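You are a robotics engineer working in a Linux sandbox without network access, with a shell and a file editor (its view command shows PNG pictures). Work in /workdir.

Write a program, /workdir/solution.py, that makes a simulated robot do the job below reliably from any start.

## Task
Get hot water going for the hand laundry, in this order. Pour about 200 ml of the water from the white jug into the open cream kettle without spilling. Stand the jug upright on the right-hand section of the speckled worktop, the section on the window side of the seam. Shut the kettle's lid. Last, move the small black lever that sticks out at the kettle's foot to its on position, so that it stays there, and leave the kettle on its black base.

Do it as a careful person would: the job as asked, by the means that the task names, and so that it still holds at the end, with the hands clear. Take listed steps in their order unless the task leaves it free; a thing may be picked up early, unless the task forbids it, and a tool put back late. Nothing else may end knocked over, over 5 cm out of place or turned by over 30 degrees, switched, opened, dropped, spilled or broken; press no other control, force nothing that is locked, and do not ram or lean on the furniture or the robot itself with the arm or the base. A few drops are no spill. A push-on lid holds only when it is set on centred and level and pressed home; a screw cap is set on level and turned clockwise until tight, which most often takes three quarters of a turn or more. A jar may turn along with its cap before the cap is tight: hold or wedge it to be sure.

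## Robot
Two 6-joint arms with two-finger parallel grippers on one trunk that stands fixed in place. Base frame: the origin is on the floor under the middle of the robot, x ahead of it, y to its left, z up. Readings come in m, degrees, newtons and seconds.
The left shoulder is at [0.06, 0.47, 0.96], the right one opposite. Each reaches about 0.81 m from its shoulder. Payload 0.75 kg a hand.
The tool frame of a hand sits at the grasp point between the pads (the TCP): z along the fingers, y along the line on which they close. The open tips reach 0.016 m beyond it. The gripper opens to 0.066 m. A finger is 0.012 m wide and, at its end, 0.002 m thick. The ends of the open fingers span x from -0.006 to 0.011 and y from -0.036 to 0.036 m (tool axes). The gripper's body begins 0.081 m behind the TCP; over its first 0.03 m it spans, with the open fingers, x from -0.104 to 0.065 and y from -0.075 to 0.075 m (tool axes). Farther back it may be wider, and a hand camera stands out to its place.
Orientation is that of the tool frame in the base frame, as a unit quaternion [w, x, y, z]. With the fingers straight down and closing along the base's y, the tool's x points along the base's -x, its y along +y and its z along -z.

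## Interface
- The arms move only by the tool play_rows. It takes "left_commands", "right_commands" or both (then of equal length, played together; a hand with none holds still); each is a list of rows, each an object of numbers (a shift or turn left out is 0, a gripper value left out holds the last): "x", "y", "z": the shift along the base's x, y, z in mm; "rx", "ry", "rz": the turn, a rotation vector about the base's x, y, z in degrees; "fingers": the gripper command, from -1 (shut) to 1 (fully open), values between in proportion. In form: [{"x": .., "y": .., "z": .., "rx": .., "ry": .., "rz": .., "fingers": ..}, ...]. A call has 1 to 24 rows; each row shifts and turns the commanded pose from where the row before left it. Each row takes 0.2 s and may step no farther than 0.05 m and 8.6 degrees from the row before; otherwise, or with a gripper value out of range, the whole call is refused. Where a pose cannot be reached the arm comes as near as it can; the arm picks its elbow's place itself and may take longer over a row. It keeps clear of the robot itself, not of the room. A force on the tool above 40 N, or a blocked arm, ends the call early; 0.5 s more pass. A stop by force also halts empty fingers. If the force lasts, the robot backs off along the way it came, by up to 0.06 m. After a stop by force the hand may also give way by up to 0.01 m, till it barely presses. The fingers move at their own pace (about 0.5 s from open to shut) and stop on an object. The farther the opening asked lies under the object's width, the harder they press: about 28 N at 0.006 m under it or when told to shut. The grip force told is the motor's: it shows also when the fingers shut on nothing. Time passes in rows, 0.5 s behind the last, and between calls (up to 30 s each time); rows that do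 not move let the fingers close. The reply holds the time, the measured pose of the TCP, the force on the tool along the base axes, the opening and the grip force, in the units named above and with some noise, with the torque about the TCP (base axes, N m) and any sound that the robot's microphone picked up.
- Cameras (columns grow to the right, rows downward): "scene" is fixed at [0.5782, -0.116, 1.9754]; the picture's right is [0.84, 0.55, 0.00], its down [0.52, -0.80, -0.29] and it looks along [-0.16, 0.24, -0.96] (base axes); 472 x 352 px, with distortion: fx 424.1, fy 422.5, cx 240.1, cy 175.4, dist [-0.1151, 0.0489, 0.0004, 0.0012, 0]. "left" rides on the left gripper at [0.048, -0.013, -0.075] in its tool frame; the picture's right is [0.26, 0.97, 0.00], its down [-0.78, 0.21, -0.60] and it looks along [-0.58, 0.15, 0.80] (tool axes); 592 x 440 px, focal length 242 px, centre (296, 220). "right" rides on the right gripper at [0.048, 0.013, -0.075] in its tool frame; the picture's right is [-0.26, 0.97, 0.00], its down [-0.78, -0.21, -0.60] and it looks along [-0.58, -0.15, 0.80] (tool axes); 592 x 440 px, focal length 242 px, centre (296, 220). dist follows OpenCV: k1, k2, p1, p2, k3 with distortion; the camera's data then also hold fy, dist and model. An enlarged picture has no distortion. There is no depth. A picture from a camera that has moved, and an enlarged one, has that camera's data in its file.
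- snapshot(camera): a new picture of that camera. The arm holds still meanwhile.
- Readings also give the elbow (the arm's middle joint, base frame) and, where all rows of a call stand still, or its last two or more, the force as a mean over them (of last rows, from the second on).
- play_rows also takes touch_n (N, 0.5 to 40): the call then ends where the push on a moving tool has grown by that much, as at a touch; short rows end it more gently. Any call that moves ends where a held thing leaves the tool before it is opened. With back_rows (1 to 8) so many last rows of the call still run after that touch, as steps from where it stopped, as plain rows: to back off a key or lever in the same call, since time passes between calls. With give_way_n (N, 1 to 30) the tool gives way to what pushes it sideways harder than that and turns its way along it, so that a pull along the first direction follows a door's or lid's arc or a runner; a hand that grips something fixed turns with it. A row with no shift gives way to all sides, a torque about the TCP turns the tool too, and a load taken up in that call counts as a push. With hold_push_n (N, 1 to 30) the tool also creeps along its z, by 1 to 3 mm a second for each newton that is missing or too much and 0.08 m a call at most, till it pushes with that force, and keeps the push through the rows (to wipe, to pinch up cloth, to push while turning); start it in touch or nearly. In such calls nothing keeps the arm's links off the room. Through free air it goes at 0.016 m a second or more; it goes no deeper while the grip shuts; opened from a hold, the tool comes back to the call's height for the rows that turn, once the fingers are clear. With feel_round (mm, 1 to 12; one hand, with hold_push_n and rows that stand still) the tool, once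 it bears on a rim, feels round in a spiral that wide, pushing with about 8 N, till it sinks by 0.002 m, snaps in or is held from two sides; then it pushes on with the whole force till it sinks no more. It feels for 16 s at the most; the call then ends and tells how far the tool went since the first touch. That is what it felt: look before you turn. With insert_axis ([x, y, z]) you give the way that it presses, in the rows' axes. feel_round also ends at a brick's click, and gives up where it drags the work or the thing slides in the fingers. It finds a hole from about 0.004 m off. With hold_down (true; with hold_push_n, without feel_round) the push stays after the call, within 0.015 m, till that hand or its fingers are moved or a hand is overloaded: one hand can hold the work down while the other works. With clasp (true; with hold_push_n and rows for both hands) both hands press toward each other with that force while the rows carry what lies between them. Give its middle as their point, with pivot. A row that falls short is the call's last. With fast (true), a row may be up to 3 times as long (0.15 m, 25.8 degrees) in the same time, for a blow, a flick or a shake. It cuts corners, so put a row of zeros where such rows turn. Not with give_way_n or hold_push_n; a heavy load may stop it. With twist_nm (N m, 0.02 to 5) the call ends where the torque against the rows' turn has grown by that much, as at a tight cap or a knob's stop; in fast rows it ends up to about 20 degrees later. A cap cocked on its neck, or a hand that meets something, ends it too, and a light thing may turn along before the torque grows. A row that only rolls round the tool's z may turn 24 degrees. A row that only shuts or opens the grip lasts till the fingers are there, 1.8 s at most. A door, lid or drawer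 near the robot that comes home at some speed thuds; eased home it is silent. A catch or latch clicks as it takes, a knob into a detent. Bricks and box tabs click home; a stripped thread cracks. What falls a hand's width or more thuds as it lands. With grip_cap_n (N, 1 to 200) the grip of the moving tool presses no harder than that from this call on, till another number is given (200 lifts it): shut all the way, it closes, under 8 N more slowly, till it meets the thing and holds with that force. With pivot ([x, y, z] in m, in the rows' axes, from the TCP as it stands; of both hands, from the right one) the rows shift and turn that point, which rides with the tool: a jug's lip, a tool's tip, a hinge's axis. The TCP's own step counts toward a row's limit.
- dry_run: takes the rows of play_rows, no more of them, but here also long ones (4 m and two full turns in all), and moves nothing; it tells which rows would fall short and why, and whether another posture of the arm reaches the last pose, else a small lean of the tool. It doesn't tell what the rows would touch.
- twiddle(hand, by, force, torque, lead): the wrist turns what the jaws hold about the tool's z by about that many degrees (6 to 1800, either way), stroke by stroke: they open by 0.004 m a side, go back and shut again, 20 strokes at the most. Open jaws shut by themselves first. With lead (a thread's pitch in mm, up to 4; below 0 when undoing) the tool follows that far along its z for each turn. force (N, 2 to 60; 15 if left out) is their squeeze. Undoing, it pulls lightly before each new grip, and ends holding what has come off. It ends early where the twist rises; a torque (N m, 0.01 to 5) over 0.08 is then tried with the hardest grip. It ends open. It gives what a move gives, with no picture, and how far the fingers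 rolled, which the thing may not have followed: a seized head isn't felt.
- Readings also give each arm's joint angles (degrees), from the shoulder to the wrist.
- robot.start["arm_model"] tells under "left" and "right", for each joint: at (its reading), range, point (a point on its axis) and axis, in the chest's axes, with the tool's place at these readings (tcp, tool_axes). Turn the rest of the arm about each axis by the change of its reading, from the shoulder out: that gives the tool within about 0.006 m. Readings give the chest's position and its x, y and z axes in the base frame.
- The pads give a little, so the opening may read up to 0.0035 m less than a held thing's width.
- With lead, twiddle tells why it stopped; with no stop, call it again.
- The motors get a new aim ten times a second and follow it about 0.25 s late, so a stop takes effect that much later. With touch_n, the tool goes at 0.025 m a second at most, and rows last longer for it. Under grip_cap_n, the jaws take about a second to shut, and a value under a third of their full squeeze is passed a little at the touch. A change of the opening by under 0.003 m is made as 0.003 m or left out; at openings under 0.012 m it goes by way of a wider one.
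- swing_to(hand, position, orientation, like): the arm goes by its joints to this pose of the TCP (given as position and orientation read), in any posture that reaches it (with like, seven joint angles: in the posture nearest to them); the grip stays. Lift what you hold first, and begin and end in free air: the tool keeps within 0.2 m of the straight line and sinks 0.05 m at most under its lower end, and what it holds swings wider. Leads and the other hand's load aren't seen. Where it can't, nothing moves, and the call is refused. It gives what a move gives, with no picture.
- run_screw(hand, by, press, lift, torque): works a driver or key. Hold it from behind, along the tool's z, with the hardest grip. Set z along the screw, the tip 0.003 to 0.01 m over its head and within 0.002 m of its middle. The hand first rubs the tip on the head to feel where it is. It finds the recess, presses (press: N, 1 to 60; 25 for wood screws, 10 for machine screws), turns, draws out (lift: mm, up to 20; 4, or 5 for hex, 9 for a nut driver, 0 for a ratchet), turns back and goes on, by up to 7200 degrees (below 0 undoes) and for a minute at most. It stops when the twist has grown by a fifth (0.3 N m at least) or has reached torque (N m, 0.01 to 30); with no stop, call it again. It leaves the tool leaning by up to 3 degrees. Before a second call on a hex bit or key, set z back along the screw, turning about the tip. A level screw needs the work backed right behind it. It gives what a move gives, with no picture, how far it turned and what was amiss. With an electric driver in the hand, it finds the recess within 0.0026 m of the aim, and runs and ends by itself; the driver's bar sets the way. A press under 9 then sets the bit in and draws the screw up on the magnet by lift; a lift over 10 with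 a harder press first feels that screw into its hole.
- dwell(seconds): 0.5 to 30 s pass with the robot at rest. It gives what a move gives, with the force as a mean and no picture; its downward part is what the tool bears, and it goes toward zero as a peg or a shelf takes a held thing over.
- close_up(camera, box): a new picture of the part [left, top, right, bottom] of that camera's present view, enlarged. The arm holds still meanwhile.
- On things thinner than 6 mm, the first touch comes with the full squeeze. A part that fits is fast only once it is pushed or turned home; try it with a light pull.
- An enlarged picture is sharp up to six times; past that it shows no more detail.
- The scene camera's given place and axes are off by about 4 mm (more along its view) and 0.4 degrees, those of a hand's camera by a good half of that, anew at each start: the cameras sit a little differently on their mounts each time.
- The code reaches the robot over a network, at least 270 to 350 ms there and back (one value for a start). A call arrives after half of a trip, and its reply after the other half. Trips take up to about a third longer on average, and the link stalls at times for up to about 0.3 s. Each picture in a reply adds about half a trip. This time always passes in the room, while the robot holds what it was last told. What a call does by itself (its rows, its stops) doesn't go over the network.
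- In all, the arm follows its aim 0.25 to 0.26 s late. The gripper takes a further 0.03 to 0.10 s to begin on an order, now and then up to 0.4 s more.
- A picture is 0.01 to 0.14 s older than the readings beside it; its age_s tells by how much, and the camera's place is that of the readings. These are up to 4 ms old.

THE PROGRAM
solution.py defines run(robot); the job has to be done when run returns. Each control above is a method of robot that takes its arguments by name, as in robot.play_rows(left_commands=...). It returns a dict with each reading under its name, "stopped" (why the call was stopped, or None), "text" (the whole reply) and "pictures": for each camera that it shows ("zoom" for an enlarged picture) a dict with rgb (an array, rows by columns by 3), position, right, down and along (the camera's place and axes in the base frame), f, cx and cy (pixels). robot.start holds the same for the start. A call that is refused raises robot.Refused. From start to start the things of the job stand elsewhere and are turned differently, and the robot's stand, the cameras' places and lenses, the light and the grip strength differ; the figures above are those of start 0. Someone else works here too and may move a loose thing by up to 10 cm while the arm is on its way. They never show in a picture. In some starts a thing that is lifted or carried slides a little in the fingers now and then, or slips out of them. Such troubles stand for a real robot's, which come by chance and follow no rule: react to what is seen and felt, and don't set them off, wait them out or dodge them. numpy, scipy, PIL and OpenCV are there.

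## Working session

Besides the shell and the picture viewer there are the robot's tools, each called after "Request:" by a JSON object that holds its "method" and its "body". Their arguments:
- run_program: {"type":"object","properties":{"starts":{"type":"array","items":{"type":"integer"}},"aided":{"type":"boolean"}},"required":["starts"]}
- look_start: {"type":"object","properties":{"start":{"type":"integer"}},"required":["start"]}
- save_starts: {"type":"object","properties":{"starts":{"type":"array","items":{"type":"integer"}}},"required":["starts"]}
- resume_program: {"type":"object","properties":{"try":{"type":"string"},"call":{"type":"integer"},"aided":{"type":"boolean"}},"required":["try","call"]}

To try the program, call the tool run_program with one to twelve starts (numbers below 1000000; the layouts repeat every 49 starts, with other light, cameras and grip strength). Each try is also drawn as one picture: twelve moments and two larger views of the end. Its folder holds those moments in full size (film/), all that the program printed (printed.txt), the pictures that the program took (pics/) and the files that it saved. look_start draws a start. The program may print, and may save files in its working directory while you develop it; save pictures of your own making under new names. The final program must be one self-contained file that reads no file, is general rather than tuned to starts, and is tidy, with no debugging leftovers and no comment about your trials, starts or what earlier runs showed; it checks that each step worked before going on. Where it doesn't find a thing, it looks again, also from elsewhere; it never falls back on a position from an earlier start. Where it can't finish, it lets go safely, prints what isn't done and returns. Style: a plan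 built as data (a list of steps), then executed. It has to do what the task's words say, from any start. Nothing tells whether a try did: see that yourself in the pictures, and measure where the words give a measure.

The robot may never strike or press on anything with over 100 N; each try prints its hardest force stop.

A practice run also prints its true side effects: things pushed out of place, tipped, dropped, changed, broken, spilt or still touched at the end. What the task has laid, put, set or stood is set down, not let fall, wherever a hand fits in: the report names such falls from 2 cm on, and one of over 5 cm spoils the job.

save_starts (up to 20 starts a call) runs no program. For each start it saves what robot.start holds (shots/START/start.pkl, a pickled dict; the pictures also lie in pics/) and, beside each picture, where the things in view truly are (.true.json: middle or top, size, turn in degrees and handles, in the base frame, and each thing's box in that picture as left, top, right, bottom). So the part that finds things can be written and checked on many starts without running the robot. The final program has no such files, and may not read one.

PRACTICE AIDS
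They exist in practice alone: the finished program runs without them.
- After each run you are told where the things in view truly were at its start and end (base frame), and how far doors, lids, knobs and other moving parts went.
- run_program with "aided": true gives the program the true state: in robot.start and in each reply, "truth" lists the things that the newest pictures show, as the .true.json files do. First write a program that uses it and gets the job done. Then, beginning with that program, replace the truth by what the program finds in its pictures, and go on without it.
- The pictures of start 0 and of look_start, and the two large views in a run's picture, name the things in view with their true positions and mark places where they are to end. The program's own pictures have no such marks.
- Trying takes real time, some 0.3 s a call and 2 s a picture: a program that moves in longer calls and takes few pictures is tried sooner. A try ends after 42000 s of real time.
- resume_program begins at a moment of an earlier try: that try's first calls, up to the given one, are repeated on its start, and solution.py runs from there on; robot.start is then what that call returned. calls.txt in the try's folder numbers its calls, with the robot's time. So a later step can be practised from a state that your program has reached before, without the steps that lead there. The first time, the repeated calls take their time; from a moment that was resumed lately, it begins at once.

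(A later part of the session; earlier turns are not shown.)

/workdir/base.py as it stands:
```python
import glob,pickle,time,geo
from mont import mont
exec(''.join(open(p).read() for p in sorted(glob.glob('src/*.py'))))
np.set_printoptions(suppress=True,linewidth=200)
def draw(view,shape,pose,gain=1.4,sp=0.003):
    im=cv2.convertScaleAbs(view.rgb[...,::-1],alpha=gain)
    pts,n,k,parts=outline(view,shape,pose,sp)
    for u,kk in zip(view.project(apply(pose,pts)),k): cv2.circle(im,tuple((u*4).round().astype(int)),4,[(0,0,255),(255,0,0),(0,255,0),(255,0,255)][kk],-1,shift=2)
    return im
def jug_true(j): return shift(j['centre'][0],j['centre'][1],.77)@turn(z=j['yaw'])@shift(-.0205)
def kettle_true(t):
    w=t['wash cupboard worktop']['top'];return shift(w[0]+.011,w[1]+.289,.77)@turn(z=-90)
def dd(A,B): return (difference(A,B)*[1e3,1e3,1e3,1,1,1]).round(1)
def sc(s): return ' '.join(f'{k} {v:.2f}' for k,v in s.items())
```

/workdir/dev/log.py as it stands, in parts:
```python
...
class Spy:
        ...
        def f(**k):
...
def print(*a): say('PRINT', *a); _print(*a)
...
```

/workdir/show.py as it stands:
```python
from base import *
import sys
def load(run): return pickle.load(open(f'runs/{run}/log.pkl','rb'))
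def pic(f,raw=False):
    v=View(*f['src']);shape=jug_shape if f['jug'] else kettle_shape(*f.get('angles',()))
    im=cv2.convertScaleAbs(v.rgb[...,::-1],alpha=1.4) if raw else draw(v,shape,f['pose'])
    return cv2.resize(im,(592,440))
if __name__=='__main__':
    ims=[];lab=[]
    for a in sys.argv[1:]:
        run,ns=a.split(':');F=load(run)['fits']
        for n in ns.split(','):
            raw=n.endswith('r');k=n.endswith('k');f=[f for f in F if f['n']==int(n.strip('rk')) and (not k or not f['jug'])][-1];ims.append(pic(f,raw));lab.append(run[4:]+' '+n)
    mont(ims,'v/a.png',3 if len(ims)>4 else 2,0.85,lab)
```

View /workdir/runs/011_start0/film.png

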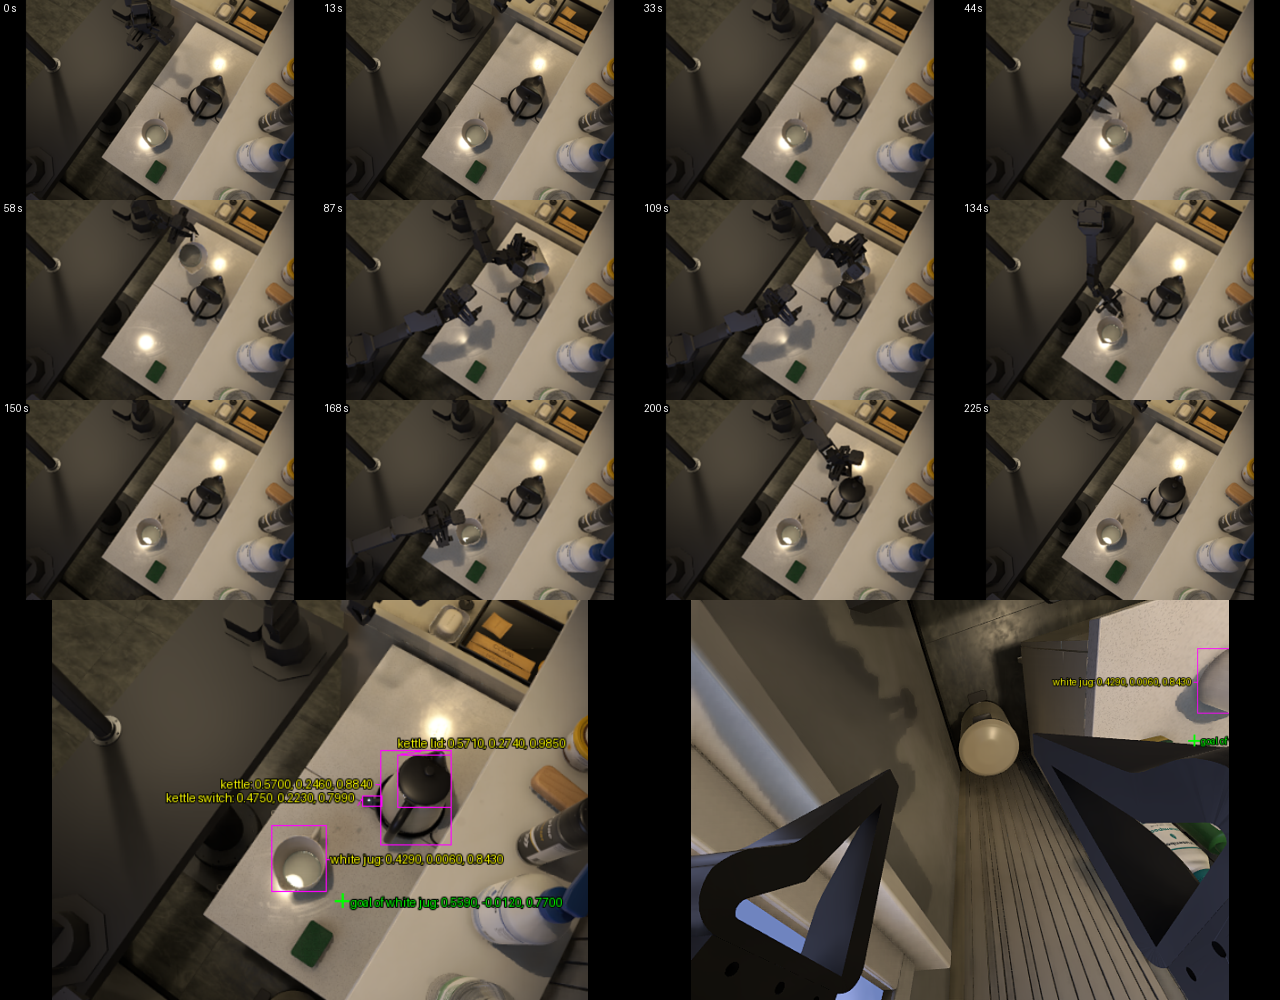

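```bash
cd /workdir; for s in 0 3 5 7; do echo == $s; grep -v '^[0-9]*       \.' runs/011_start$s/dev.txt | grep -E 'level|watch|PRINT|TEXT|found|stroke' | cut -c1-210; done
```

```text
== 0
4 found kettle [0.576 0.29  0.77 ] -90 true False
6 found jug [0.458 0.006 0.77 ] 111 true [ 5.7 10.1 -0.5  0.   0.  -0.7]
9   match jug read_level [-8.1 -0.  -0.8  1.4  0.4 -0.5] all 0.87 body 0.85 handle 0.77 rim 0.94
9   level 37.0 254
12   match jug read_level [-7.9  3.6  3.4  1.7 -0.1  1.3] all 0.79 body 0.64 handle 0.61 rim 0.98
12   level 36.5 250
29 watch True est [0.457 0.431 1.043] 127 44.0 true ([0.451, 0.417, 1.042], 128.0, 45, [0.932, 1.151]) l p [ 441.  448. 1109.] lag [-4.4 -0.1 -5.  -0.2  1.2 -1.4] F [-12.   7. -10.] w 0.0066
31 watch True est [0.485 0.4   1.052] 130 56.0 true ([0.48, 0.387, 1.049], 131.0, 57, [0.941, 1.157]) l p [ 478.  405. 1122.] lag [-3.7  2.8 -5.6 -0.3  1.2 -1.1] F [-12.  10. -11.] w 0.0066
34 watch True est [0.498 0.383 1.067] 109 69.1 true ([0.491, 0.37, 1.065], 132.0, 69, [0.964, 1.166]) l p [ 500.  375. 1140.] lag [-3.9  1.4 -4.6 -0.8  1.2 -0.7] F [-14.  12. -10.] w 0.0065
37 watch True est [0.501 0.375 1.077] 162 75.2 true ([0.497, 0.364, 1.074], 160.0, 76, [0.972, 1.177]) l p [ 504.  357. 1149.] lag [-2.8  1.2 -2.6 -1.   1.2 -0.4] F [-14.  13.  -8.] w 0.0062
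40 watch True est [0.501 0.371 1.083] 178 79.0 true ([0.5, 0.365, 1.081], 126.0, 79, [0.988, 1.174]) l p [ 518.  361. 1154.] lag [-3.   1.7 -1.4 -0.9  0.9 -0.7] F [-16.  13. -10.] w 0.0062
44 watch True est [0.505 0.374 1.084] 131 79.0 true ([0.504, 0.369, 1.081], 81.0, 79, [0.977, 1.184]) l p [ 533.  374. 1150.] lag [-3.5  0.2  2.1 -0.6  0.7 -0.5] F [-6.  2. -1.] w 0.0062
64 found jug [ 0.436 -0.004  0.77 ] 94 true [ 5.3 10.8 -0.5  0.   0.  -0.6]
66   match jug read_level [-8.3  0.2 -1.1  1.6  0.4 -0.8] all 0.88 body 0.83 handle 0.81 rim 0.97
66   level 8.0 33
69   match jug read_level [-8.8  2.6  3.5  1.6 -0.1  0.7] all 0.80 body 0.61 handle 0.79 rim 0.96
69   level 9.2 42
83    TEXT None ['heard: click']
95    TEXT None ['heard: click']
99 PRINT Done: 215 ml poured, jug stood down, lid shut, kettle on.
== 3
4 found kettle [0.571 0.227 0.77 ] -90 true False
6 found jug [ 0.469 -0.036  0.77 ] 143 true [-0.1  0.4 -0.5  0.   0.  -0.2]
7 stroke left side -74 pitch 55 angle -33
35 found jug [ 0.439 -0.056  0.77 ] 130 true [ 0.4  0.1 -0.5  0.   0.  -0.1]
37   match jug read_level [ 1.6 -4.4  1.7  0.  -0.9  0.5] all 0.85 body 0.78 handle 0.76 rim 0.96
37   level 36.8 252
40   match jug read_level [ 16.3 -27.4  -6.6  -5.6  -2.1   2.4] all 0.85 body 0.86 handle 0.74 rim 0.92
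40   level 36.5 250
59 watch True est [0.439 0.367 1.038] 129 44.8 true ([0.449, 0.371, 1.037], 127.0, 46, [0.925, 1.149]) l p [ 441.  396. 1108.] lag [-4.   1.6 -3.9 -0.3  1.2 -1.3] F [-11.   9. -11.] w 0.0067
61 watch True est [0.491 0.338 1.053] 126 56.7 true ([0.492, 0.339, 1.05], 127.0, 57, [0.941, 1.158]) l p [ 490.  352. 1126.] lag [-3.7  3.6 -5.3 -0.3  1.3 -0.9] F [-12.  11. -10.] w 0.0067
64 watch True est [0.492 0.317 1.066] 131 68.7 true ([0.494, 0.32, 1.063], 129.0, 70, [0.962, 1.164]) l p [ 501.  319. 1140.] lag [-2.5  2.1 -6.9 -0.7  1.3 -0.9] F [-14.  14. -10.] w 0.0067
66 watch True est [0.491 0.315 1.076] 121 75.1 true ([0.499, 0.319, 1.074], 129.0, 77, [0.979, 1.169]) l p [ 512.  311. 1150.] lag [-2.5  3.2 -6.7 -0.4  1.1 -0.8] F [-15.  15. -10.] w 0.0066
68 watch True est [0.493 0.302 1.078] -168 80.3 true ([0.508, 0.315, 1.08], 142.0, 81, [0.987, 1.173]) l p [ 522.  302. 1156.] lag [-2.1  3.1 -5.6 -0.4  1.1 -0.8] F [-16.  16. -10.] w 0.0064
72 watch True est [0.502 0.312 1.076] 78 78.1 true ([0.516, 0.323, 1.077], 74.0, 79, [0.971, 1.183]) l p [ 545.  324. 1150.] lag [-2.3  0.  -3.2 -0.1  0.7 -0.5] F [ 6. -5.  7.] w 0.0064
93 found jug [ 0.455 -0.043  0.77 ] 113 true [ 0.4 -0.  -0.5  0.   0.  -0.4]
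95   match jug read_level [ 1.6 -4.2  1.9  0.1 -0.9  0.6] all 0.83 body 0.76 handle 0.76 rim 0.94
95   level 8.0 33
98   match jug read_level [ 15.8 -27.4  -6.7  -5.5  -2.    2.3] all 0.79 body 0.68 handle 0.69 rim 0.97
98   level 7.2 27
110    TEXT None ['heard: click']
122    TEXT None ['heard: click']
127 PRINT Done: 221 ml poured, jug stood down, lid shut, kettle on.
== 5
4 found kettle [0.568 0.28  0.77 ] -90 true False
6 found jug [ 0.359 -0.     0.77 ] 91 true [ 0.5  2.2 -0.5  0.   0.   0.1]
9   match jug read_level [ 6.   4.9 -3.3  0.8 -0.   2.9] all 0.93 body 0.97 handle 0.81 rim 1.00
9   level 41.2 288
12   match jug read_level [-0.8 -6.2 -5.3 -0.4  0.8 -1.6] all 0.73 body 0.50 handle 0.40 rim 0.95
12   level 41.5 290
30 watch False est [0.452 0.41  1.044] 128 40.7 true ([0.431, 0.425, 1.035], 141.0, 51, [0.922, 1.148]) l p [ 430.  446. 1108.] lag [-3.9 -0.9 -5.2 -0.1  1.1 -1.2] F [-10.   7.  -9.] w 0.0053
30 PRINT Could not pour about 200 ml into the kettle: the jug is not seen over the kettle
44    TEXT None ["left hand out of reach, approached as far as the arm can: row 1 (row 1: the arm can't take that pose from this posture; short by 0.0 m and 3.0 degrees)"]
51 found kettle [0.568 0.28  0.77 ] -90 true False
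53 found jug [ 0.417 -0.005  0.77 ] 106 true [ 0.5  2.1 -0.5  0.   0.  -0.4]
55   match jug read_level [ 5.3  4.8 -3.2  0.9  0.1  3. ] all 0.83 body 0.74 handle 0.72 rim 1.00
55   level 41.0 286
58   match jug read_level [-1.2 -6.4 -5.3 -0.4  0.8 -1.8] all 0.79 body 0.57 handle 0.81 rim 0.97
58   level 41.2 288
76 watch False est [0.453 0.409 1.023] 129 39.5 true ([0.434, 0.424, 1.015], 139.0, 48, [0.903, 1.127]) l p [ 429.  446. 1086.] lag [ -4.2  -0.4 -26.7  -0.9   0.2  -0.9] F [-11.   6.  -9.] w 0.0053
76 PRINT Could not pour about 200 ml into the kettle: the jug is not seen over the kettle
96 found kettle [0.568 0.28  0.77 ] -90 true False
98 found jug [0.426 0.    0.77 ] 112 true [-0.   2.4 -0.5  0.   0.  -0. ]
100   match jug read_level [ 5.   3.9 -3.2  0.8  0.1  2.8] all 0.84 body 0.74 handle 0.74 rim 1.00
100   level 41.0 286
103   match jug read_level [-1.4 -7.4 -4.9 -0.6  0.9 -1.5] all 0.74 body 0.62 handle 0.43 rim 0.98
103   level 42.0 294
121 watch True est [0.433 0.417 1.025] 129 38.8 true ([0.435, 0.415, 1.021], 129.0, 39, [0.913, 1.128]) l p [ 427.  448. 1086.] lag [ -6.5   0.3 -26.   -1.    0.3  -0.8] F [-11.   6. -10.] w 0.0057
123 watch True est [0.481 0.387 1.05 ] 117 56.1 true ([0.482, 0.387, 1.047], 128.0, 56, [0.939, 1.155]) l p [ 487.  405. 1120.] lag [ -3.2   1.6 -26.2  -1.2   0.5  -0.6] F [-11.  10. -10.] w 0.0057
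127 watch True est [0.491 0.381 1.066] 113 68.2 true ([0.489, 0.377, 1.062], 145.0, 68, [0.955, 1.169]) l p [ 496.  379. 1138.] lag [ -3.6   2.9 -25.8  -1.5   0.5  -0.4] F [-13.  11.  -8.] w 0.0057
130 watch True est [0.49  0.367 1.074] 134 73.2 true ([0.491, 0.369, 1.069], 167.0, 73, [0.96, 1.177]) l p [ 496.  360. 1145.] lag [ -3.8   4.1 -25.8  -1.1   0.6  -0.6] F [-12.  10.  -7.] w 0.0057
132 watch True est [0.491 0.359 1.078] 163 76.4 true ([0.496, 0.368, 1.073], 169.0, 76, [0.967, 1.178]) l p [ 505.  358. 1149.] lag [ -2.7   2.6 -24.5  -1.4   0.3  -0.6] F [-13.  11.  -6.] w 0.0055
136 watch True est [0.495 0.365 1.077] 128 75.8 true ([0.5, 0.376, 1.071], 139.0, 76, [0.973, 1.169]) l p [ 516.  374. 1146.] lag [ -2.6   0.9 -22.6  -0.5   0.3  -0.1] F [-8.  4. -3.] w 0.0055
152    TEXT None ["left hand out of reach, approached as far as the arm can: row 1 (row 1: the arm can't take that pose from this posture; short by 0.0 m and 3.0 degrees)"]
159 found jug [ 0.448 -0.007  0.77 ] 113 true [ 0.7  2.3 -0.5  0.   0.  -0.2]
161   match jug read_level [ 4.8  4.5 -3.4  0.9  0.1  3.3] all 0.84 body 0.75 handle 0.76 rim 0.98
161   level 11.8 60
164   match jug read_level [-1.5 -7.2 -4.8 -0.5  0.9 -1. ] all 0.73 body 0.58 handle 0.46 rim 1.00
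164   level 12.5 66
185    TEXT stopped in row 2 (left hand): the force on the tool passed its limit at 40 N (the readings are from after the stop); the commanded pose is now the measured one ['stops so far: 1, the hardest at 40 N
186    TEXT None ['stops so far: 1, the hardest at 40 N']
187    TEXT None ['stops so far: 1, the hardest at 40 N']
188 PRINT Could not shut the lid: the lid is still open
189    TEXT None ['stops so far: 1, the hardest at 40 N']
190    TEXT None ['stops so far: 1, the hardest at 40 N']
192    TEXT None ['stops so far: 1, the hardest at 40 N']
193    TEXT None ['stops so far: 1, the hardest at 40 N']
194    TEXT None ['stops so far: 1, the hardest at 40 N']
195    TEXT None ['stops so far: 1, the hardest at 40 N']
196    TEXT None ['stops so far: 1, the hardest at 40 N']
197    TEXT None ['stops so far: 1, the hardest at 40 N']
198    TEXT None ['stops so far: 1, the hardest at 40 N']
199    TEXT None ['stops so far: 1, the hardest at 40 N']
200    TEXT None ['stops so far: 1, the hardest at 40 N']
201    TEXT None ['heard: click', 'stops so far: 1, the hardest at 40 N']
202    TEXT None ['stops so far: 1, the hardest at 40 N']
203    TEXT None ['stops so far: 1, the hardest at 40 N']
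205    TEXT None ['stops so far: 1, the hardest at 40 N']
207    TEXT None ['stops so far: 1, the hardest at 40 N']
208    TEXT None ['stops so far: 1, the hardest at 40 N']
209    TEXT None ['stops so far: 1, the hardest at 40 N']
210    TEXT None ['stops so far: 1, the hardest at 40 N']
211    TEXT None ['stops so far: 1, the hardest at 40 N']
212    TEXT None ['stops so far: 1, the hardest at 40 N']
213    TEXT None ['heard: click', 'stops so far: 1, the hardest at 40 N']
214    TEXT None ['stops so far: 1, the hardest at 40 N']
215    TEXT None ['stops so far: 1, the hardest at 40 N']
217    TEXT None ['stops so far: 1, the hardest at 40 N']
217 PRINT Done: 226 ml poured, jug stood down, lid shut, kettle on.
== 7
4 found kettle [0.56  0.231 0.77 ] -90 true False
6 found jug [0.34  0.084 0.77 ] -17 true [-9.7  3.5 -0.5  0.   0.  -0.1]
7 stroke right side -90 pitch 55 angle 127
37 found jug [ 0.421 -0.058  0.77 ] 115 true [-10.3   2.6  -0.5   0.    0.   -0.5]
39   match jug read_level [ 9.6  3.4 -0.8  1.3  0.  -0.3] all 0.91 body 0.84 handle 0.88 rim 1.00
39   level 41.8 292
42   match jug read_level [  4.9 -17.7  -5.3  -0.6   2.6  -2.5] all 0.79 body 0.62 handle 0.70 rim 1.00
42   level 41.5 290
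60 watch True est [0.428 0.364 1.042] 124 44.8 true ([0.435, 0.36, 1.037], 127.0, 45, [0.926, 1.149]) l p [ 428.  390. 1109.] lag [-3.4 -0.1 -4.8 -0.1  1.1 -1.3] F [ -8.   7. -10.] w 0.0067
62 watch True est [0.472 0.34  1.052] 127 56.1 true ([0.479, 0.337, 1.048], 134.0, 56, [0.939, 1.156]) l p [ 476.  352. 1125.] lag [-2.4  1.8 -4.6 -0.1  1.3 -0.9] F [-10.  10.  -9.] w 0.0067
65 watch True est [0.479 0.324 1.064] 137 67.9 true ([0.488, 0.323, 1.06], 140.0, 68, [0.955, 1.165]) l p [ 493.  325. 1138.] lag [-2.   2.  -5.9 -0.6  1.7 -0.8] F [-10.  12.  -8.] w 0.0067
67 watch True est [0.485 0.322 1.075] 135 71.8 true ([0.495, 0.32, 1.071], 135.0, 72, [0.971, 1.171]) l p [ 505.  319. 1148.] lag [-1.7  1.7 -2.9 -0.8  1.2 -0.8] F [-11.  12.  -9.] w 0.0064
69 watch True est [0.486 0.317 1.076] 140 76.1 true ([0.497, 0.317, 1.072], 131.0, 76, [0.976, 1.167]) l p [ 511.  313. 1147.] lag [-1.6  1.4 -3.9 -0.6  1.3 -0.6] F [-13.  12.  -9.] w 0.0064
73 watch True est [0.486 0.317 1.075] 128 76.2 true ([0.497, 0.317, 1.07], 119.0, 76, [0.972, 1.168]) l p [ 514.  316. 1146.] lag [-2.2 -0.  -6.7  0.2  1.7 -0.4] F [-11.   8.  -7.] w 0.0064
94 found jug [ 0.422 -0.061  0.77 ] 109 true [-9.6  2.  -0.5  0.   0.  -0.5]
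96   match jug read_level [ 9.5  3.6 -0.8  1.3  0.1 -0.2] all 0.89 body 0.78 handle 0.88 rim 0.99
96   level 10.8 53
99   match jug read_level [  5.2 -17.3  -5.4  -0.5   2.5  -2.4] all 0.72 body 0.58 handle 0.56 rim 0.96
99   level 10.5 51
112    TEXT None ['heard: click']
124    TEXT None ['heard: click']
127 PRINT Could not switch the kettle on: the lever's lamp is dark
134 PRINT Done: 239 ml poured, jug stood down, lid shut, kettle on.
```

```bash
cd /workdir && awk '$1>=13 && $1<=31' runs/011_start5/dev.txt | cut -c1-200; echo ...; awk '$1>=166 && $1<=204' runs/011_start5/dev.txt | grep -v 'TEXT None' | cut -c1-200; echo == 7;  awk '$1>=113' runs/011_start7/dev.txt | cut -c1-200; python show.py 011_start5:30,132,168,188 011_start7:127,130 
```

```text
13       . ['travel', 'park'] 17 r p [ 305. -467. 1157.] lag [ 5.1  2.9 -2.8 -0.   0.3  0.3] F [13.  2.  9.] w 0.0659
14       . ['travel', 'close_in'] 24 l p [ 375.  262. 1026.] lag [ 93.4 144.3 127.1  14.4   5.1  39.1] F [ 1. -1.  6.] w 0.0399
15       . ['travel', 'close_in'] 11 l p [277. 121. 902.] lag [-4.5  3.7  2.5  0.5 -0.3 -0.3] F [-3. 10.  5.] w 0.0399
16   match jug close_in [  0.9 -14.    9.7  -2.9   0.3  -0.2] all 0.80 body 1.00 handle 0.69
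17       . ['close_in', 'take_jug'] 3 l p [324.  97. 886.] lag [-3.5  5.1  0.4  0.5 -0.4 -0.5] F [-5. 11.  6.] w 0.0399
18   match jug close_in [ 2.2 -0.8  0.5 -0.4 -0.5 -2.1] all 0.82 body 1.00 handle 0.84
19       . ['settle', 'close_in'] 1 l p [330.  93. 888.] lag [-2.3  1.5  0.2  0.2 -0.1 -0. ] F [-0. -5.  1.] w 0.0399
20       . ['settle', 'close_in'] 1 l p [328.  97. 884.] lag [-2.5  1.4 -3.6  0.5  0.2 -0.2] F [ 1. -7. -2.] w 0.0399
21       . ['close_in', 'take_jug'] 3 l p [357.  89. 880.] lag [-3.2  5.9 -0.5  0.3 -0.  -0.3] F [-6. 10.  6.] w 0.0399
22       . ['settle', 'close_in'] 2 l p [368.  81. 874.] lag [-3.6  6.2  0.2  0.3 -0.2 -0.4] F [-6. 10.  6.] w 0.0399
23       . ['grip', 'seize'] 1 l p [369.  80. 874.] lag [-2.8  5.1 -0.  -0.4  0.2 -0. ] F [-5.  8.  5.] w 0.0061
24 seized l p [369.  80. 874.] lag [-2.8  5.1 -0.  -0.4  0.2 -0. ] F [-5.  8.  5.] w 0.0061 ([0.358, 0.019, 0.843], 90.0, 0, [0.77, 0.915])
25       . ['take_jug'] 6 l p [367.  82. 902.] lag [ -4.1   7.2 -27.2   3.7   1.1  -0.7] F [ -0.   1. -15.] w 0.0078
26       . ['carry', 'pour'] 24 l p [ 393.  416. 1100.] lag [-41.  -31.1 -13.5  -9.8  -6.1  -7.6] F [ -8.   7. -11.] w 0.0053
27       . ['carry', 'pour'] 4 l p [ 430.  446. 1108.] lag [-3.9 -0.9 -5.2 -0.1  1.1 -1.2] F [-10.   7.  -9.] w 0.0053
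28       . ['travel', 'pour'] 22 r p [ 398.   63. 1112.] lag [-0.6 -2.4 -7.6 -0.8  0.8 -0.1] F [-15. -20. -10.] w 0.0659
29   match kettle new [  0.1  -3.5 -13.5  -0.5   1.3  -0.6] all 0.69 base 0.94 body 0.74 handle 0.69 lever 0.57 lid 0.66 mouth 0.54
29   match jug new [-10.5  -2.3  -8.6   2.4   0.7   9.1] all 0.31 body 0.40 handle 0.30 rim 0.24
30   match kettle new [ 1.2  1.8 -4.2  0.2 -0.1 -0.1] all 0.74 base 0.66 body 0.73 handle 0.72 lever 0.42 lid 0.84 mouth 0.93
30   match jug new [18.9 -7.8 34.7 -4.3  5.5 -9. ] all 0.28 body 0.42 handle 0.41 rim 0.03
30 watch False est [0.452 0.41  1.044] 128 40.7 true ([0.431, 0.425, 1.035], 141.0, 51, [0.922, 1.148]) l p [ 430.  446. 1108.] lag [-3.9 -0.9 -5.2 -0.1  1.1 -1.2] F [-10.   7.  -9.] w 0.0053
30 PRINT Could not pour about 200 ml into the kettle: the jug is not seen over the kettle
31       . ['travel', 'park'] 22 r p [ 306. -469. 1158.] lag [ 5.9  0.8 -2.2 -0.   0.3  0.5] F [12.  1.  8.] w 0.0659
...
166       . ['travel', 'sight_kettle'] 14 l p [ 374.  235. 1065.] lag [ -4.3   4.7 -15.3  -0.8  -0.1   0.6] F [1. 0. 7.] w 0.0659
167   match kettle shut_lid [11.5  5.1  0.7 -0.3 -1.6  2.5] all 0.75 base 0.97 body 0.84 gauge 1.00 handle 0.63 lever 0.64 lid 0.32 mouth 0.59
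167   match kettle shut_lid [11.4  5.   0.4 -0.4 -1.4  2.4] all 0.72 base 0.97 body 0.82 gauge 0.99 handle 0.65 lever 0.64 lid 0.07 mouth 0.81
167   match kettle shut_lid [11.5  5.2 -0.2 -0.4 -1.3  2.4] all 0.74 base 0.97 body 0.81 gauge 0.99 handle 0.65 lever 0.68 lid 0.28 mouth 0.87
168       . ['shut_lid'] 12 l p [ 527.  307. 1024.] lag [ -5.5   4.2 -23.3  -0.5   0.1   0.6] F [-14.   6.  -3.] w 0.0
169       . ['settle', 'shut_lid'] 1 l p [ 533.  304. 1023.] lag [ -5.9   5.3 -24.4  -0.8   0.1   0.5] F [-14.   6.  -3.] w 0.0
170       . ['press', 'shut_lid'] 2 l p [ 535.  304. 1019.] lag [ -4.3   5.5 -23.3  -0.6   0.1   0.6] F [-13.   8.  -2.] w 0.0
171       . ['press', 'shut_lid'] 2 l p [ 537.  302. 1018.] lag [ -1.7   4.1 -18.8  -1.   -0.6   0.5] F [ 3. -2.  7.] w 0.0
172       . ['press', 'shut_lid'] 2 l p [ 534.  302. 1011.] lag [ -2.6   3.5 -21.4  -0.8  -0.3   0.7] F [ 5. -2.  6.] w 0.0
173       . ['press', 'shut_lid'] 2 l p [ 534.  301. 1008.] lag [ -2.9   2.3 -19.3  -0.8  -0.4   0.4] F [ 3. -2.  5.] w 0.0
174       . ['press', 'shut_lid'] 2 l p [ 532.  302. 1003.] lag [ -4.4   2.3 -19.6  -0.8  -0.4   0.4] F [ 3. -4.  5.] w 0.0
175       . ['press', 'shut_lid'] 2 l p [534. 302. 999.] lag [ -4.    1.9 -18.   -1.   -0.5   0.4] F [ 2. -2.  7.] w 0.0
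176       . ['press', 'shut_lid'] 2 l p [535. 302. 995.] lag [ -3.1   1.3 -17.5  -0.9  -0.7   0.4] F [ 2. -2.  8.] w 0.0
177       . ['press', 'shut_lid'] 2 l p [534. 301. 992.] lag [ -3.1   0.  -15.4  -1.1  -0.9   0.2] F [-0. -2.  9.] w 0.0
178       . ['press', 'shut_lid'] 2 l p [535. 301. 989.] lag [ -1.7  -0.8 -12.9  -1.   -1.4  -0.1] F [ 4. -6. 14.] w 0.0
179       . ['press', 'shut_lid'] 2 l p [536. 301. 989.] lag [ 0.  -2.  -8.4 -1.1 -2.1 -0.5] F [ 8. -8. 17.] w 0.0
180       . ['press', 'shut_lid'] 2 l p [536. 301. 989.] lag [ 1.5 -3.1 -3.3 -1.5 -2.8 -0.6] F [ 7. -8. 20.] w 0.0
181       . ['press', 'shut_lid'] 2 l p [536. 301. 989.] lag [ 2.7 -4.1  1.9 -1.7 -3.6 -0.8] F [ 13. -11.  23.] w 0.0
182       . ['press', 'shut_lid'] 2 l p [536. 301. 989.] lag [ 4.  -5.1  6.9 -2.  -4.1 -0.9] F [ 11. -10.  26.] w 0.0
183       . ['press', 'shut_lid'] 2 l p [536. 301. 989.] lag [ 5.3 -6.1 11.9 -2.  -4.5 -1.1] F [ 12. -11.  29.] w 0.0
184       . ['press', 'shut_lid'] 2 l p [536. 301. 989.] lag [ 6.7 -7.1 17.  -2.  -5.2 -1.2] F [ 11. -10.  32.] w 0.0
185    TEXT stopped in row 2 (left hand): the force on the tool passed its limit at 40 N (the readings are from after the stop); the commanded pose is now the measured one ['stops so far: 1, the harde
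185       . ['press', 'shut_lid'] 2 l p [536. 300. 990.] lag [0. 0. 0. 0. 0. 0.] F [-2.  1. -1.] w 0.0
186       . ['press', 'shut_lid'] 4 l p [ 538.  300. 1045.] lag [  2.   -0.4 -14.9   1.    1.6   0.2] F [ 0. -1. -9.] w 0.0
187       . ['travel', 'sight_kettle'] 5 l p [ 384.  225. 1076.] lag [ 5.9 -4.7 -4.4  0.8 -0.3 -0.2] F [ 10. -12.   4.] w 0.0659
188   match kettle shut_lid [ 8.5  8.  -0.3 -0.5 -1.3  1.9] all 0.61 base 0.10 body 0.82 gauge 1.00 handle 0.69 lever 0.93 lid 0.25 mouth 0.63
188   match kettle shut_lid [ 8.6  8.1 -0.3 -0.5 -1.3  1.9] all 0.60 base 0.10 body 0.83 gauge 1.00 handle 0.69 lever 1.00 lid 0.06 mouth 0.74
188   match kettle shut_lid [ 9.2  7.4 -1.  -0.9 -1.3  1.5] all 0.65 base 0.13 body 0.75 gauge 1.00 handle 0.72 lever 0.93 lid 0.48 mouth 0.79
188 PRINT Could not shut the lid: the lid is still open
189       . ['travel', 'park'] 14 l p [ 306.  471. 1160.] lag [ 5.9  1.   0.  -0.1  0.7  0.5] F [ 2. -2. -8.] w 0.0659
190       . ['travel', 'sight_kettle'] 14 l p [ 382.  230. 1089.] lag [ 4.2  0.1  8.7 -0.2 -0.4  0.2] F [-0.  0.  5.] w 0.0659
191   match kettle shut_lid [ 8.7  7.8 -0.  -0.5 -1.3  2. ] all 0.61 base 0.10 body 0.85 gauge 1.00 handle 0.68 lever 0.89 lid 0.21 mouth 0.62
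191   match kettle shut_lid [ 5.7  7.2  1.1 -0.8  0.5  1.9] all 0.55 base 0.13 body 0.84 gauge 0.90 handle 0.59 lever 1.00 lid 0.05 mouth 0.62
191   match kettle shut_lid [ 9.5  6.6 -1.  -1.1 -1.2  1.5] all 0.62 base 0.16 body 0.78 gauge 1.00 handle 0.70 lever 0.80 lid 0.37 mouth 0.70
192       . ['shut_lid'] 10 l p [ 535.  195. 1088.] lag [-0.3  0.   4.2 -0.  -0.3 -0.2] F [-16.  14.  -9.] w 0.0
193       . ['settle', 'shut_lid'] 1 l p [ 536.  198. 1084.] lag [ 0.8 -1.9  4.3  0.2 -0.1 -0.2] F [ 5. -5.  6.] w 0.0
194       . ['shut_lid'] 24 l p [ 536.  303. 1014.] lag [  2.7  -1.5 -10.4   0.7   1.1   0.2] F [16. -9.  4.] w 0.0
195       . ['settle', 'shut_lid'] 1 l p [ 534.  306. 1013.] lag [  2.8  -3.3 -11.5   0.5   1.3   0.1] F [ 15. -10.   2.] w 0.0
196       . ['press', 'shut_lid'] 2 l p [ 533.  307. 1013.] lag [ 2.3 -3.6 -6.5  0.5  1.   0. ] F [ 15. -10.   4.] w 0.0
197       . ['press', 'shut_lid'] 2 l p [ 533.  307. 1012.] lag [ 1.8 -4.  -2.   0.2  0.5 -0.1] F [14. -9.  6.] w 0.0
198       . ['press', 'shut_lid'] 2 l p [ 533.  307. 1012.] lag [ 1.2 -4.5  2.7  0.  -0.1 -0.1] F [11. -9.  8.] w 0.0
199       . ['press', 'shut_lid'] 2 l p [ 532.  307. 1011.] lag [ 0.5 -4.9  7.2 -0.2 -0.6 -0.3] F [11. -9. 11.] w 0.0
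200       . ['press', 'shut_lid'] 2 l p [ 533.  308. 1010.] lag [ 0.2 -5.  10.7 -0.5 -1.  -0.4] F [ 3. -7. 13.] w 0.0
201       . ['press', 'shut_lid'] 2 l p [ 533.  308. 1008.] lag [ 0.3 -4.8 13.9 -0.6 -1.3 -0.4] F [ 2. -6. 14.] w 0.0
202       . ['press', 'shut_lid'] 5 l p [ 535.  309. 1061.] lag [  1.9   0.9 -16.9   0.9   1.6   0.4] F [  2.   1. -10.] w 0.0
203       . ['travel', 'sight_kettle'] 5 l p [ 385.  228. 1076.] lag [ 6.8 -1.9 -3.8  0.7  0.   0.1] F [ 10. -10.   2.] w 0.0657
204   match kettle shut_lid [ 8.   8.2  0.9 -0.6 -0.7  1.5] all 0.68 base 0.10 body 0.87 gauge 0.91 handle 0.65 lever 0.93 lid 0.89 mouth 0.27
204   match kettle shut_lid [ 9.5  8.6 -0.  -0.4 -1.4  1.5] all 0.59 base 0.07 body 0.81 gauge 1.00 handle 0.71 lever 1.00 lid 0.07 mouth 0.66
204   match kettle shut_lid [ 7.5  7.6  1.  -0.9 -0.4  1.5] all 0.53 base 0.10 body 0.84 gauge 0.91 handle 0.60 lever 0.69 lid 0.12 mouth 0.51
== 7
113       . ['press', 'shut_lid'] 5 l p [ 535.  250. 1059.] lag [ -1.4   1.3 -18.9   1.    2.1  -0.4] F [ 0.  0. -7.] w 0.0
114       . ['travel', 'sight_kettle'] 5 l p [ 371.  180. 1073.] lag [ 0.6 -0.3 -7.3  0.8  0.6 -0.6] F [  9. -13.   2.] w 0.066
115   match kettle shut_lid [13.7  5.4 -0.3  1.4  0.4  0.3] all 0.85 base 0.98 body 0.96 gauge 0.93 handle 0.64 lever 0.93 lid 0.89 mouth 0.30
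115   match kettle shut_lid [12.7  4.8  2.1  1.1 -0.   1.1] all 0.69 base 0.98 body 0.84 gauge 0.94 handle 0.50 lever 0.39 lid 0.17 mouth 0.73
115   match kettle shut_lid [12.5  4.8  2.8  1.1 -0.2  1.3] all 0.64 base 0.96 body 0.94 gauge 0.96 handle 0.46 lever 0.29 lid 0.13 mouth 0.56
116       . ['travel', 'sight_kettle'] 7 l p [392. 161. 922.] lag [-2.9  4.8  4.3 -0.2 -0.2 -0. ] F [ 0. -2.  6.] w 0.066
117   match kettle switch_on [18.8  1.8  3.2  0.9 -0.4  0.6] all 0.81 base 0.92 body 0.87 gauge 0.92 handle 0.36 lever 0.90 lid 0.76
118       . ['switch_on'] 6 l p [450. 170. 863.] lag [-7.9  7.7 -0.   0.3  0.1 -0.3] F [-8.  9.  3.] w 0.0
119       . ['settle', 'switch_on'] 3 l p [469. 170. 845.] lag [-7.3  7.1  0.2  0.4  0.2 -0.1] F [-10.   8.   4.] w 0.0
120       . ['press', 'switch_on'] 2 l p [470. 169. 841.] lag [-5.9  5.9  1.5  0.3  0.  -0.4] F [-4.  4.  5.] w 0.0
121       . ['press', 'switch_on'] 2 l p [471. 168. 839.] lag [-4.2  3.9  4.4 -0.1 -0.3 -0.4] F [ 2. -4.  5.] w 0.0
122       . ['press', 'switch_on'] 2 l p [470. 170. 834.] lag [-3.9  3.7  4.5 -0.1 -0.3 -0.5] F [ 1. -4.  5.] w 0.0
123       . ['press', 'switch_on'] 2 l p [470. 170. 831.] lag [-3.1  3.3  5.8 -0.2 -0.5 -0.5] F [ 1. -4.  6.] w 0.0
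124    TEXT None ['heard: click']
124       . ['press', 'switch_on'] 2 l p [469. 171. 824.] lag [-3.4  4.2  4.6  0.  -0.5 -0.5] F [ 2. -3.  5.] w 0.0
125       . ['press', 'switch_on'] 4 l p [463. 177. 879.] lag [ -5.8   5.8 -15.2   1.3   1.2  -0.5] F [ 4. -3. -8.] w 0.0
126       . ['travel', 'sight_kettle'] 3 l p [394. 161. 908.] lag [ -0.6   4.6 -10.4   1.1   0.2  -0.8] F [  8. -13.  -4.] w 0.066
127   match kettle switch_on [16.4  0.6  6.   1.5 -0.9  0.8] all 0.82 base 0.90 body 0.95 gauge 1.00 handle 0.25 lever 0.59 lid 0.53
127 PRINT Could not switch the kettle on: the lever's lamp is dark
128       . ['travel', 'park'] 24 l p [ 303.  474. 1213.] lag [ 3.1  3.5 53.2 -0.3  1.1  0.3] F [-0. -1. -8.] w 0.066
129       . ['travel', 'park'] 3 l p [ 301.  474. 1162.] lag [ 0.8  3.9  1.5 -0.7  1.  -0.1] F [10. -0. 10.] w 0.066
130       . ['travel', 'sight_kettle'] 24 l p [372. 158. 971.] lag [-22.3   1.4  52.8  -0.3   0.    0.1] F [ 1. -2.  6.] w 0.066
131       . ['travel', 'sight_kettle'] 3 l p [390. 161. 923.] lag [-4.8  4.3  5.1 -0.2 -0.  -0.4] F [ 1. -3.  5.] w 0.066
132   match kettle switch_on [18.9  1.9  3.   1.1 -0.3  0.3] all 0.79 base 0.86 body 0.81 gauge 0.92 handle 0.46 lever 0.91 lid 0.75
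133       . ['travel', 'park'] 24 l p [ 303.  473. 1213.] lag [ 3.2  3.2 53.4 -0.6  1.1  0.5] F [ 1. -1. -9.] w 0.066
134       . ['travel', 'park'] 3 l p [ 301.  474. 1162.] lag [ 0.7  3.7  2.4 -0.8  1.   0. ] F [10. -0. 10.] w 0.066
134 PRINT Done: 239 ml poured, jug stood down, lid shut, kettle on.Traceback (most recent call last):
  File "/workdir/show.py", line 13, in <module>
    raw=n.endswith('r');k=n.endswith('k');f=[f for f in F if f['n']==int(n.strip('rk')) and (not k or not f['jug'])][-1];ims.append(pic(f,raw));lab.append(run[4:]+' '+n)
                                            ~~~~~~~~~~~~~~~~~~~~~~~~~~~~~~~~~~~~~~~~~~~~~~~~~~~~~~~~~~~~~~~~~~~~~~~~^^^^
IndexError: list index out of range
```

```bash
cd /workdir && python show.py 011_start5:29,131,167,188 011_start7:127r,132r
```

```text
Traceback (most recent call last):
  File "/workdir/show.py", line 13, in <module>
    raw=n.endswith('r');k=n.endswith('k');f=[f for f in F if f['n']==int(n.strip('rk')) and (not k or not f['jug'])][-1];ims.append(pic(f,raw));lab.append(run[4:]+' '+n)
                                            ~~~~~~~~~~~~~~~~~~~~~~~~~~~~~~~~~~~~~~~~~~~~~~~~~~~~~~~~~~~~~~~~~~~~~~~~^^^^
IndexError: list index out of range
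```

View /workdir/v/a.png

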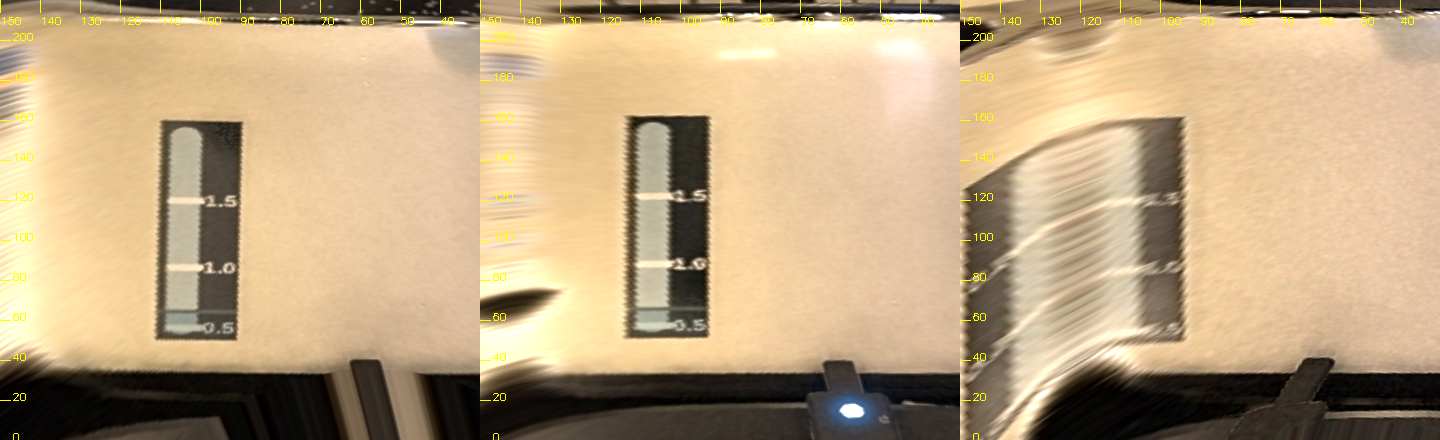

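```bash
cd /workdir && python - <<'E'
from show import *
for r in ('011_start5','011_start7'):
    print(r,sorted({(f['n'],'j' if f['jug'] else 'k') for f in load(r)['fits']}))
E
python show.py 011_start5:29,132,167,188 011_start7:127r,132r
```

```text
011_start5 [(4, 'k'), (6, 'j'), (9, 'j'), (12, 'j'), (16, 'j'), (18, 'j'), (29, 'j'), (29, 'k'), (30, 'j'), (30, 'k'), (51, 'k'), (53, 'j'), (55, 'j'), (58, 'j'), (62, 'j'), (64, 'j'), (75, 'j'), (75, 'k'), (76, 'j'), (76, 'k'), (96, 'k'), (98, 'j'), (100, 'j'), (103, 'j'), (107, 'j'), (109, 'j'), (121, 'j'), (121, 'k'), (123, 'j'), (123, 'k'), (127, 'j'), (127, 'k'), (130, 'j'), (130, 'k'), (132, 'j'), (132, 'k'), (136, 'j'), (136, 'k'), (159, 'j'), (161, 'j'), (164, 'j'), (167, 'k'), (188, 'k'), (191, 'k'), (204, 'k'), (206, 'k'), (216, 'k')]
011_start7 [(4, 'k'), (6, 'j'), (9, 'j'), (37, 'j'), (39, 'j'), (42, 'j'), (46, 'j'), (48, 'j'), (60, 'j'), (60, 'k'), (62, 'j'), (62, 'k'), (65, 'j'), (65, 'k'), (67, 'j'), (67, 'k'), (69, 'j'), (69, 'k'), (73, 'j'), (73, 'k'), (94, 'j'), (96, 'j'), (99, 'j'), (102, 'k'), (115, 'k'), (117, 'k'), (127, 'k'), (132, 'k')]
```

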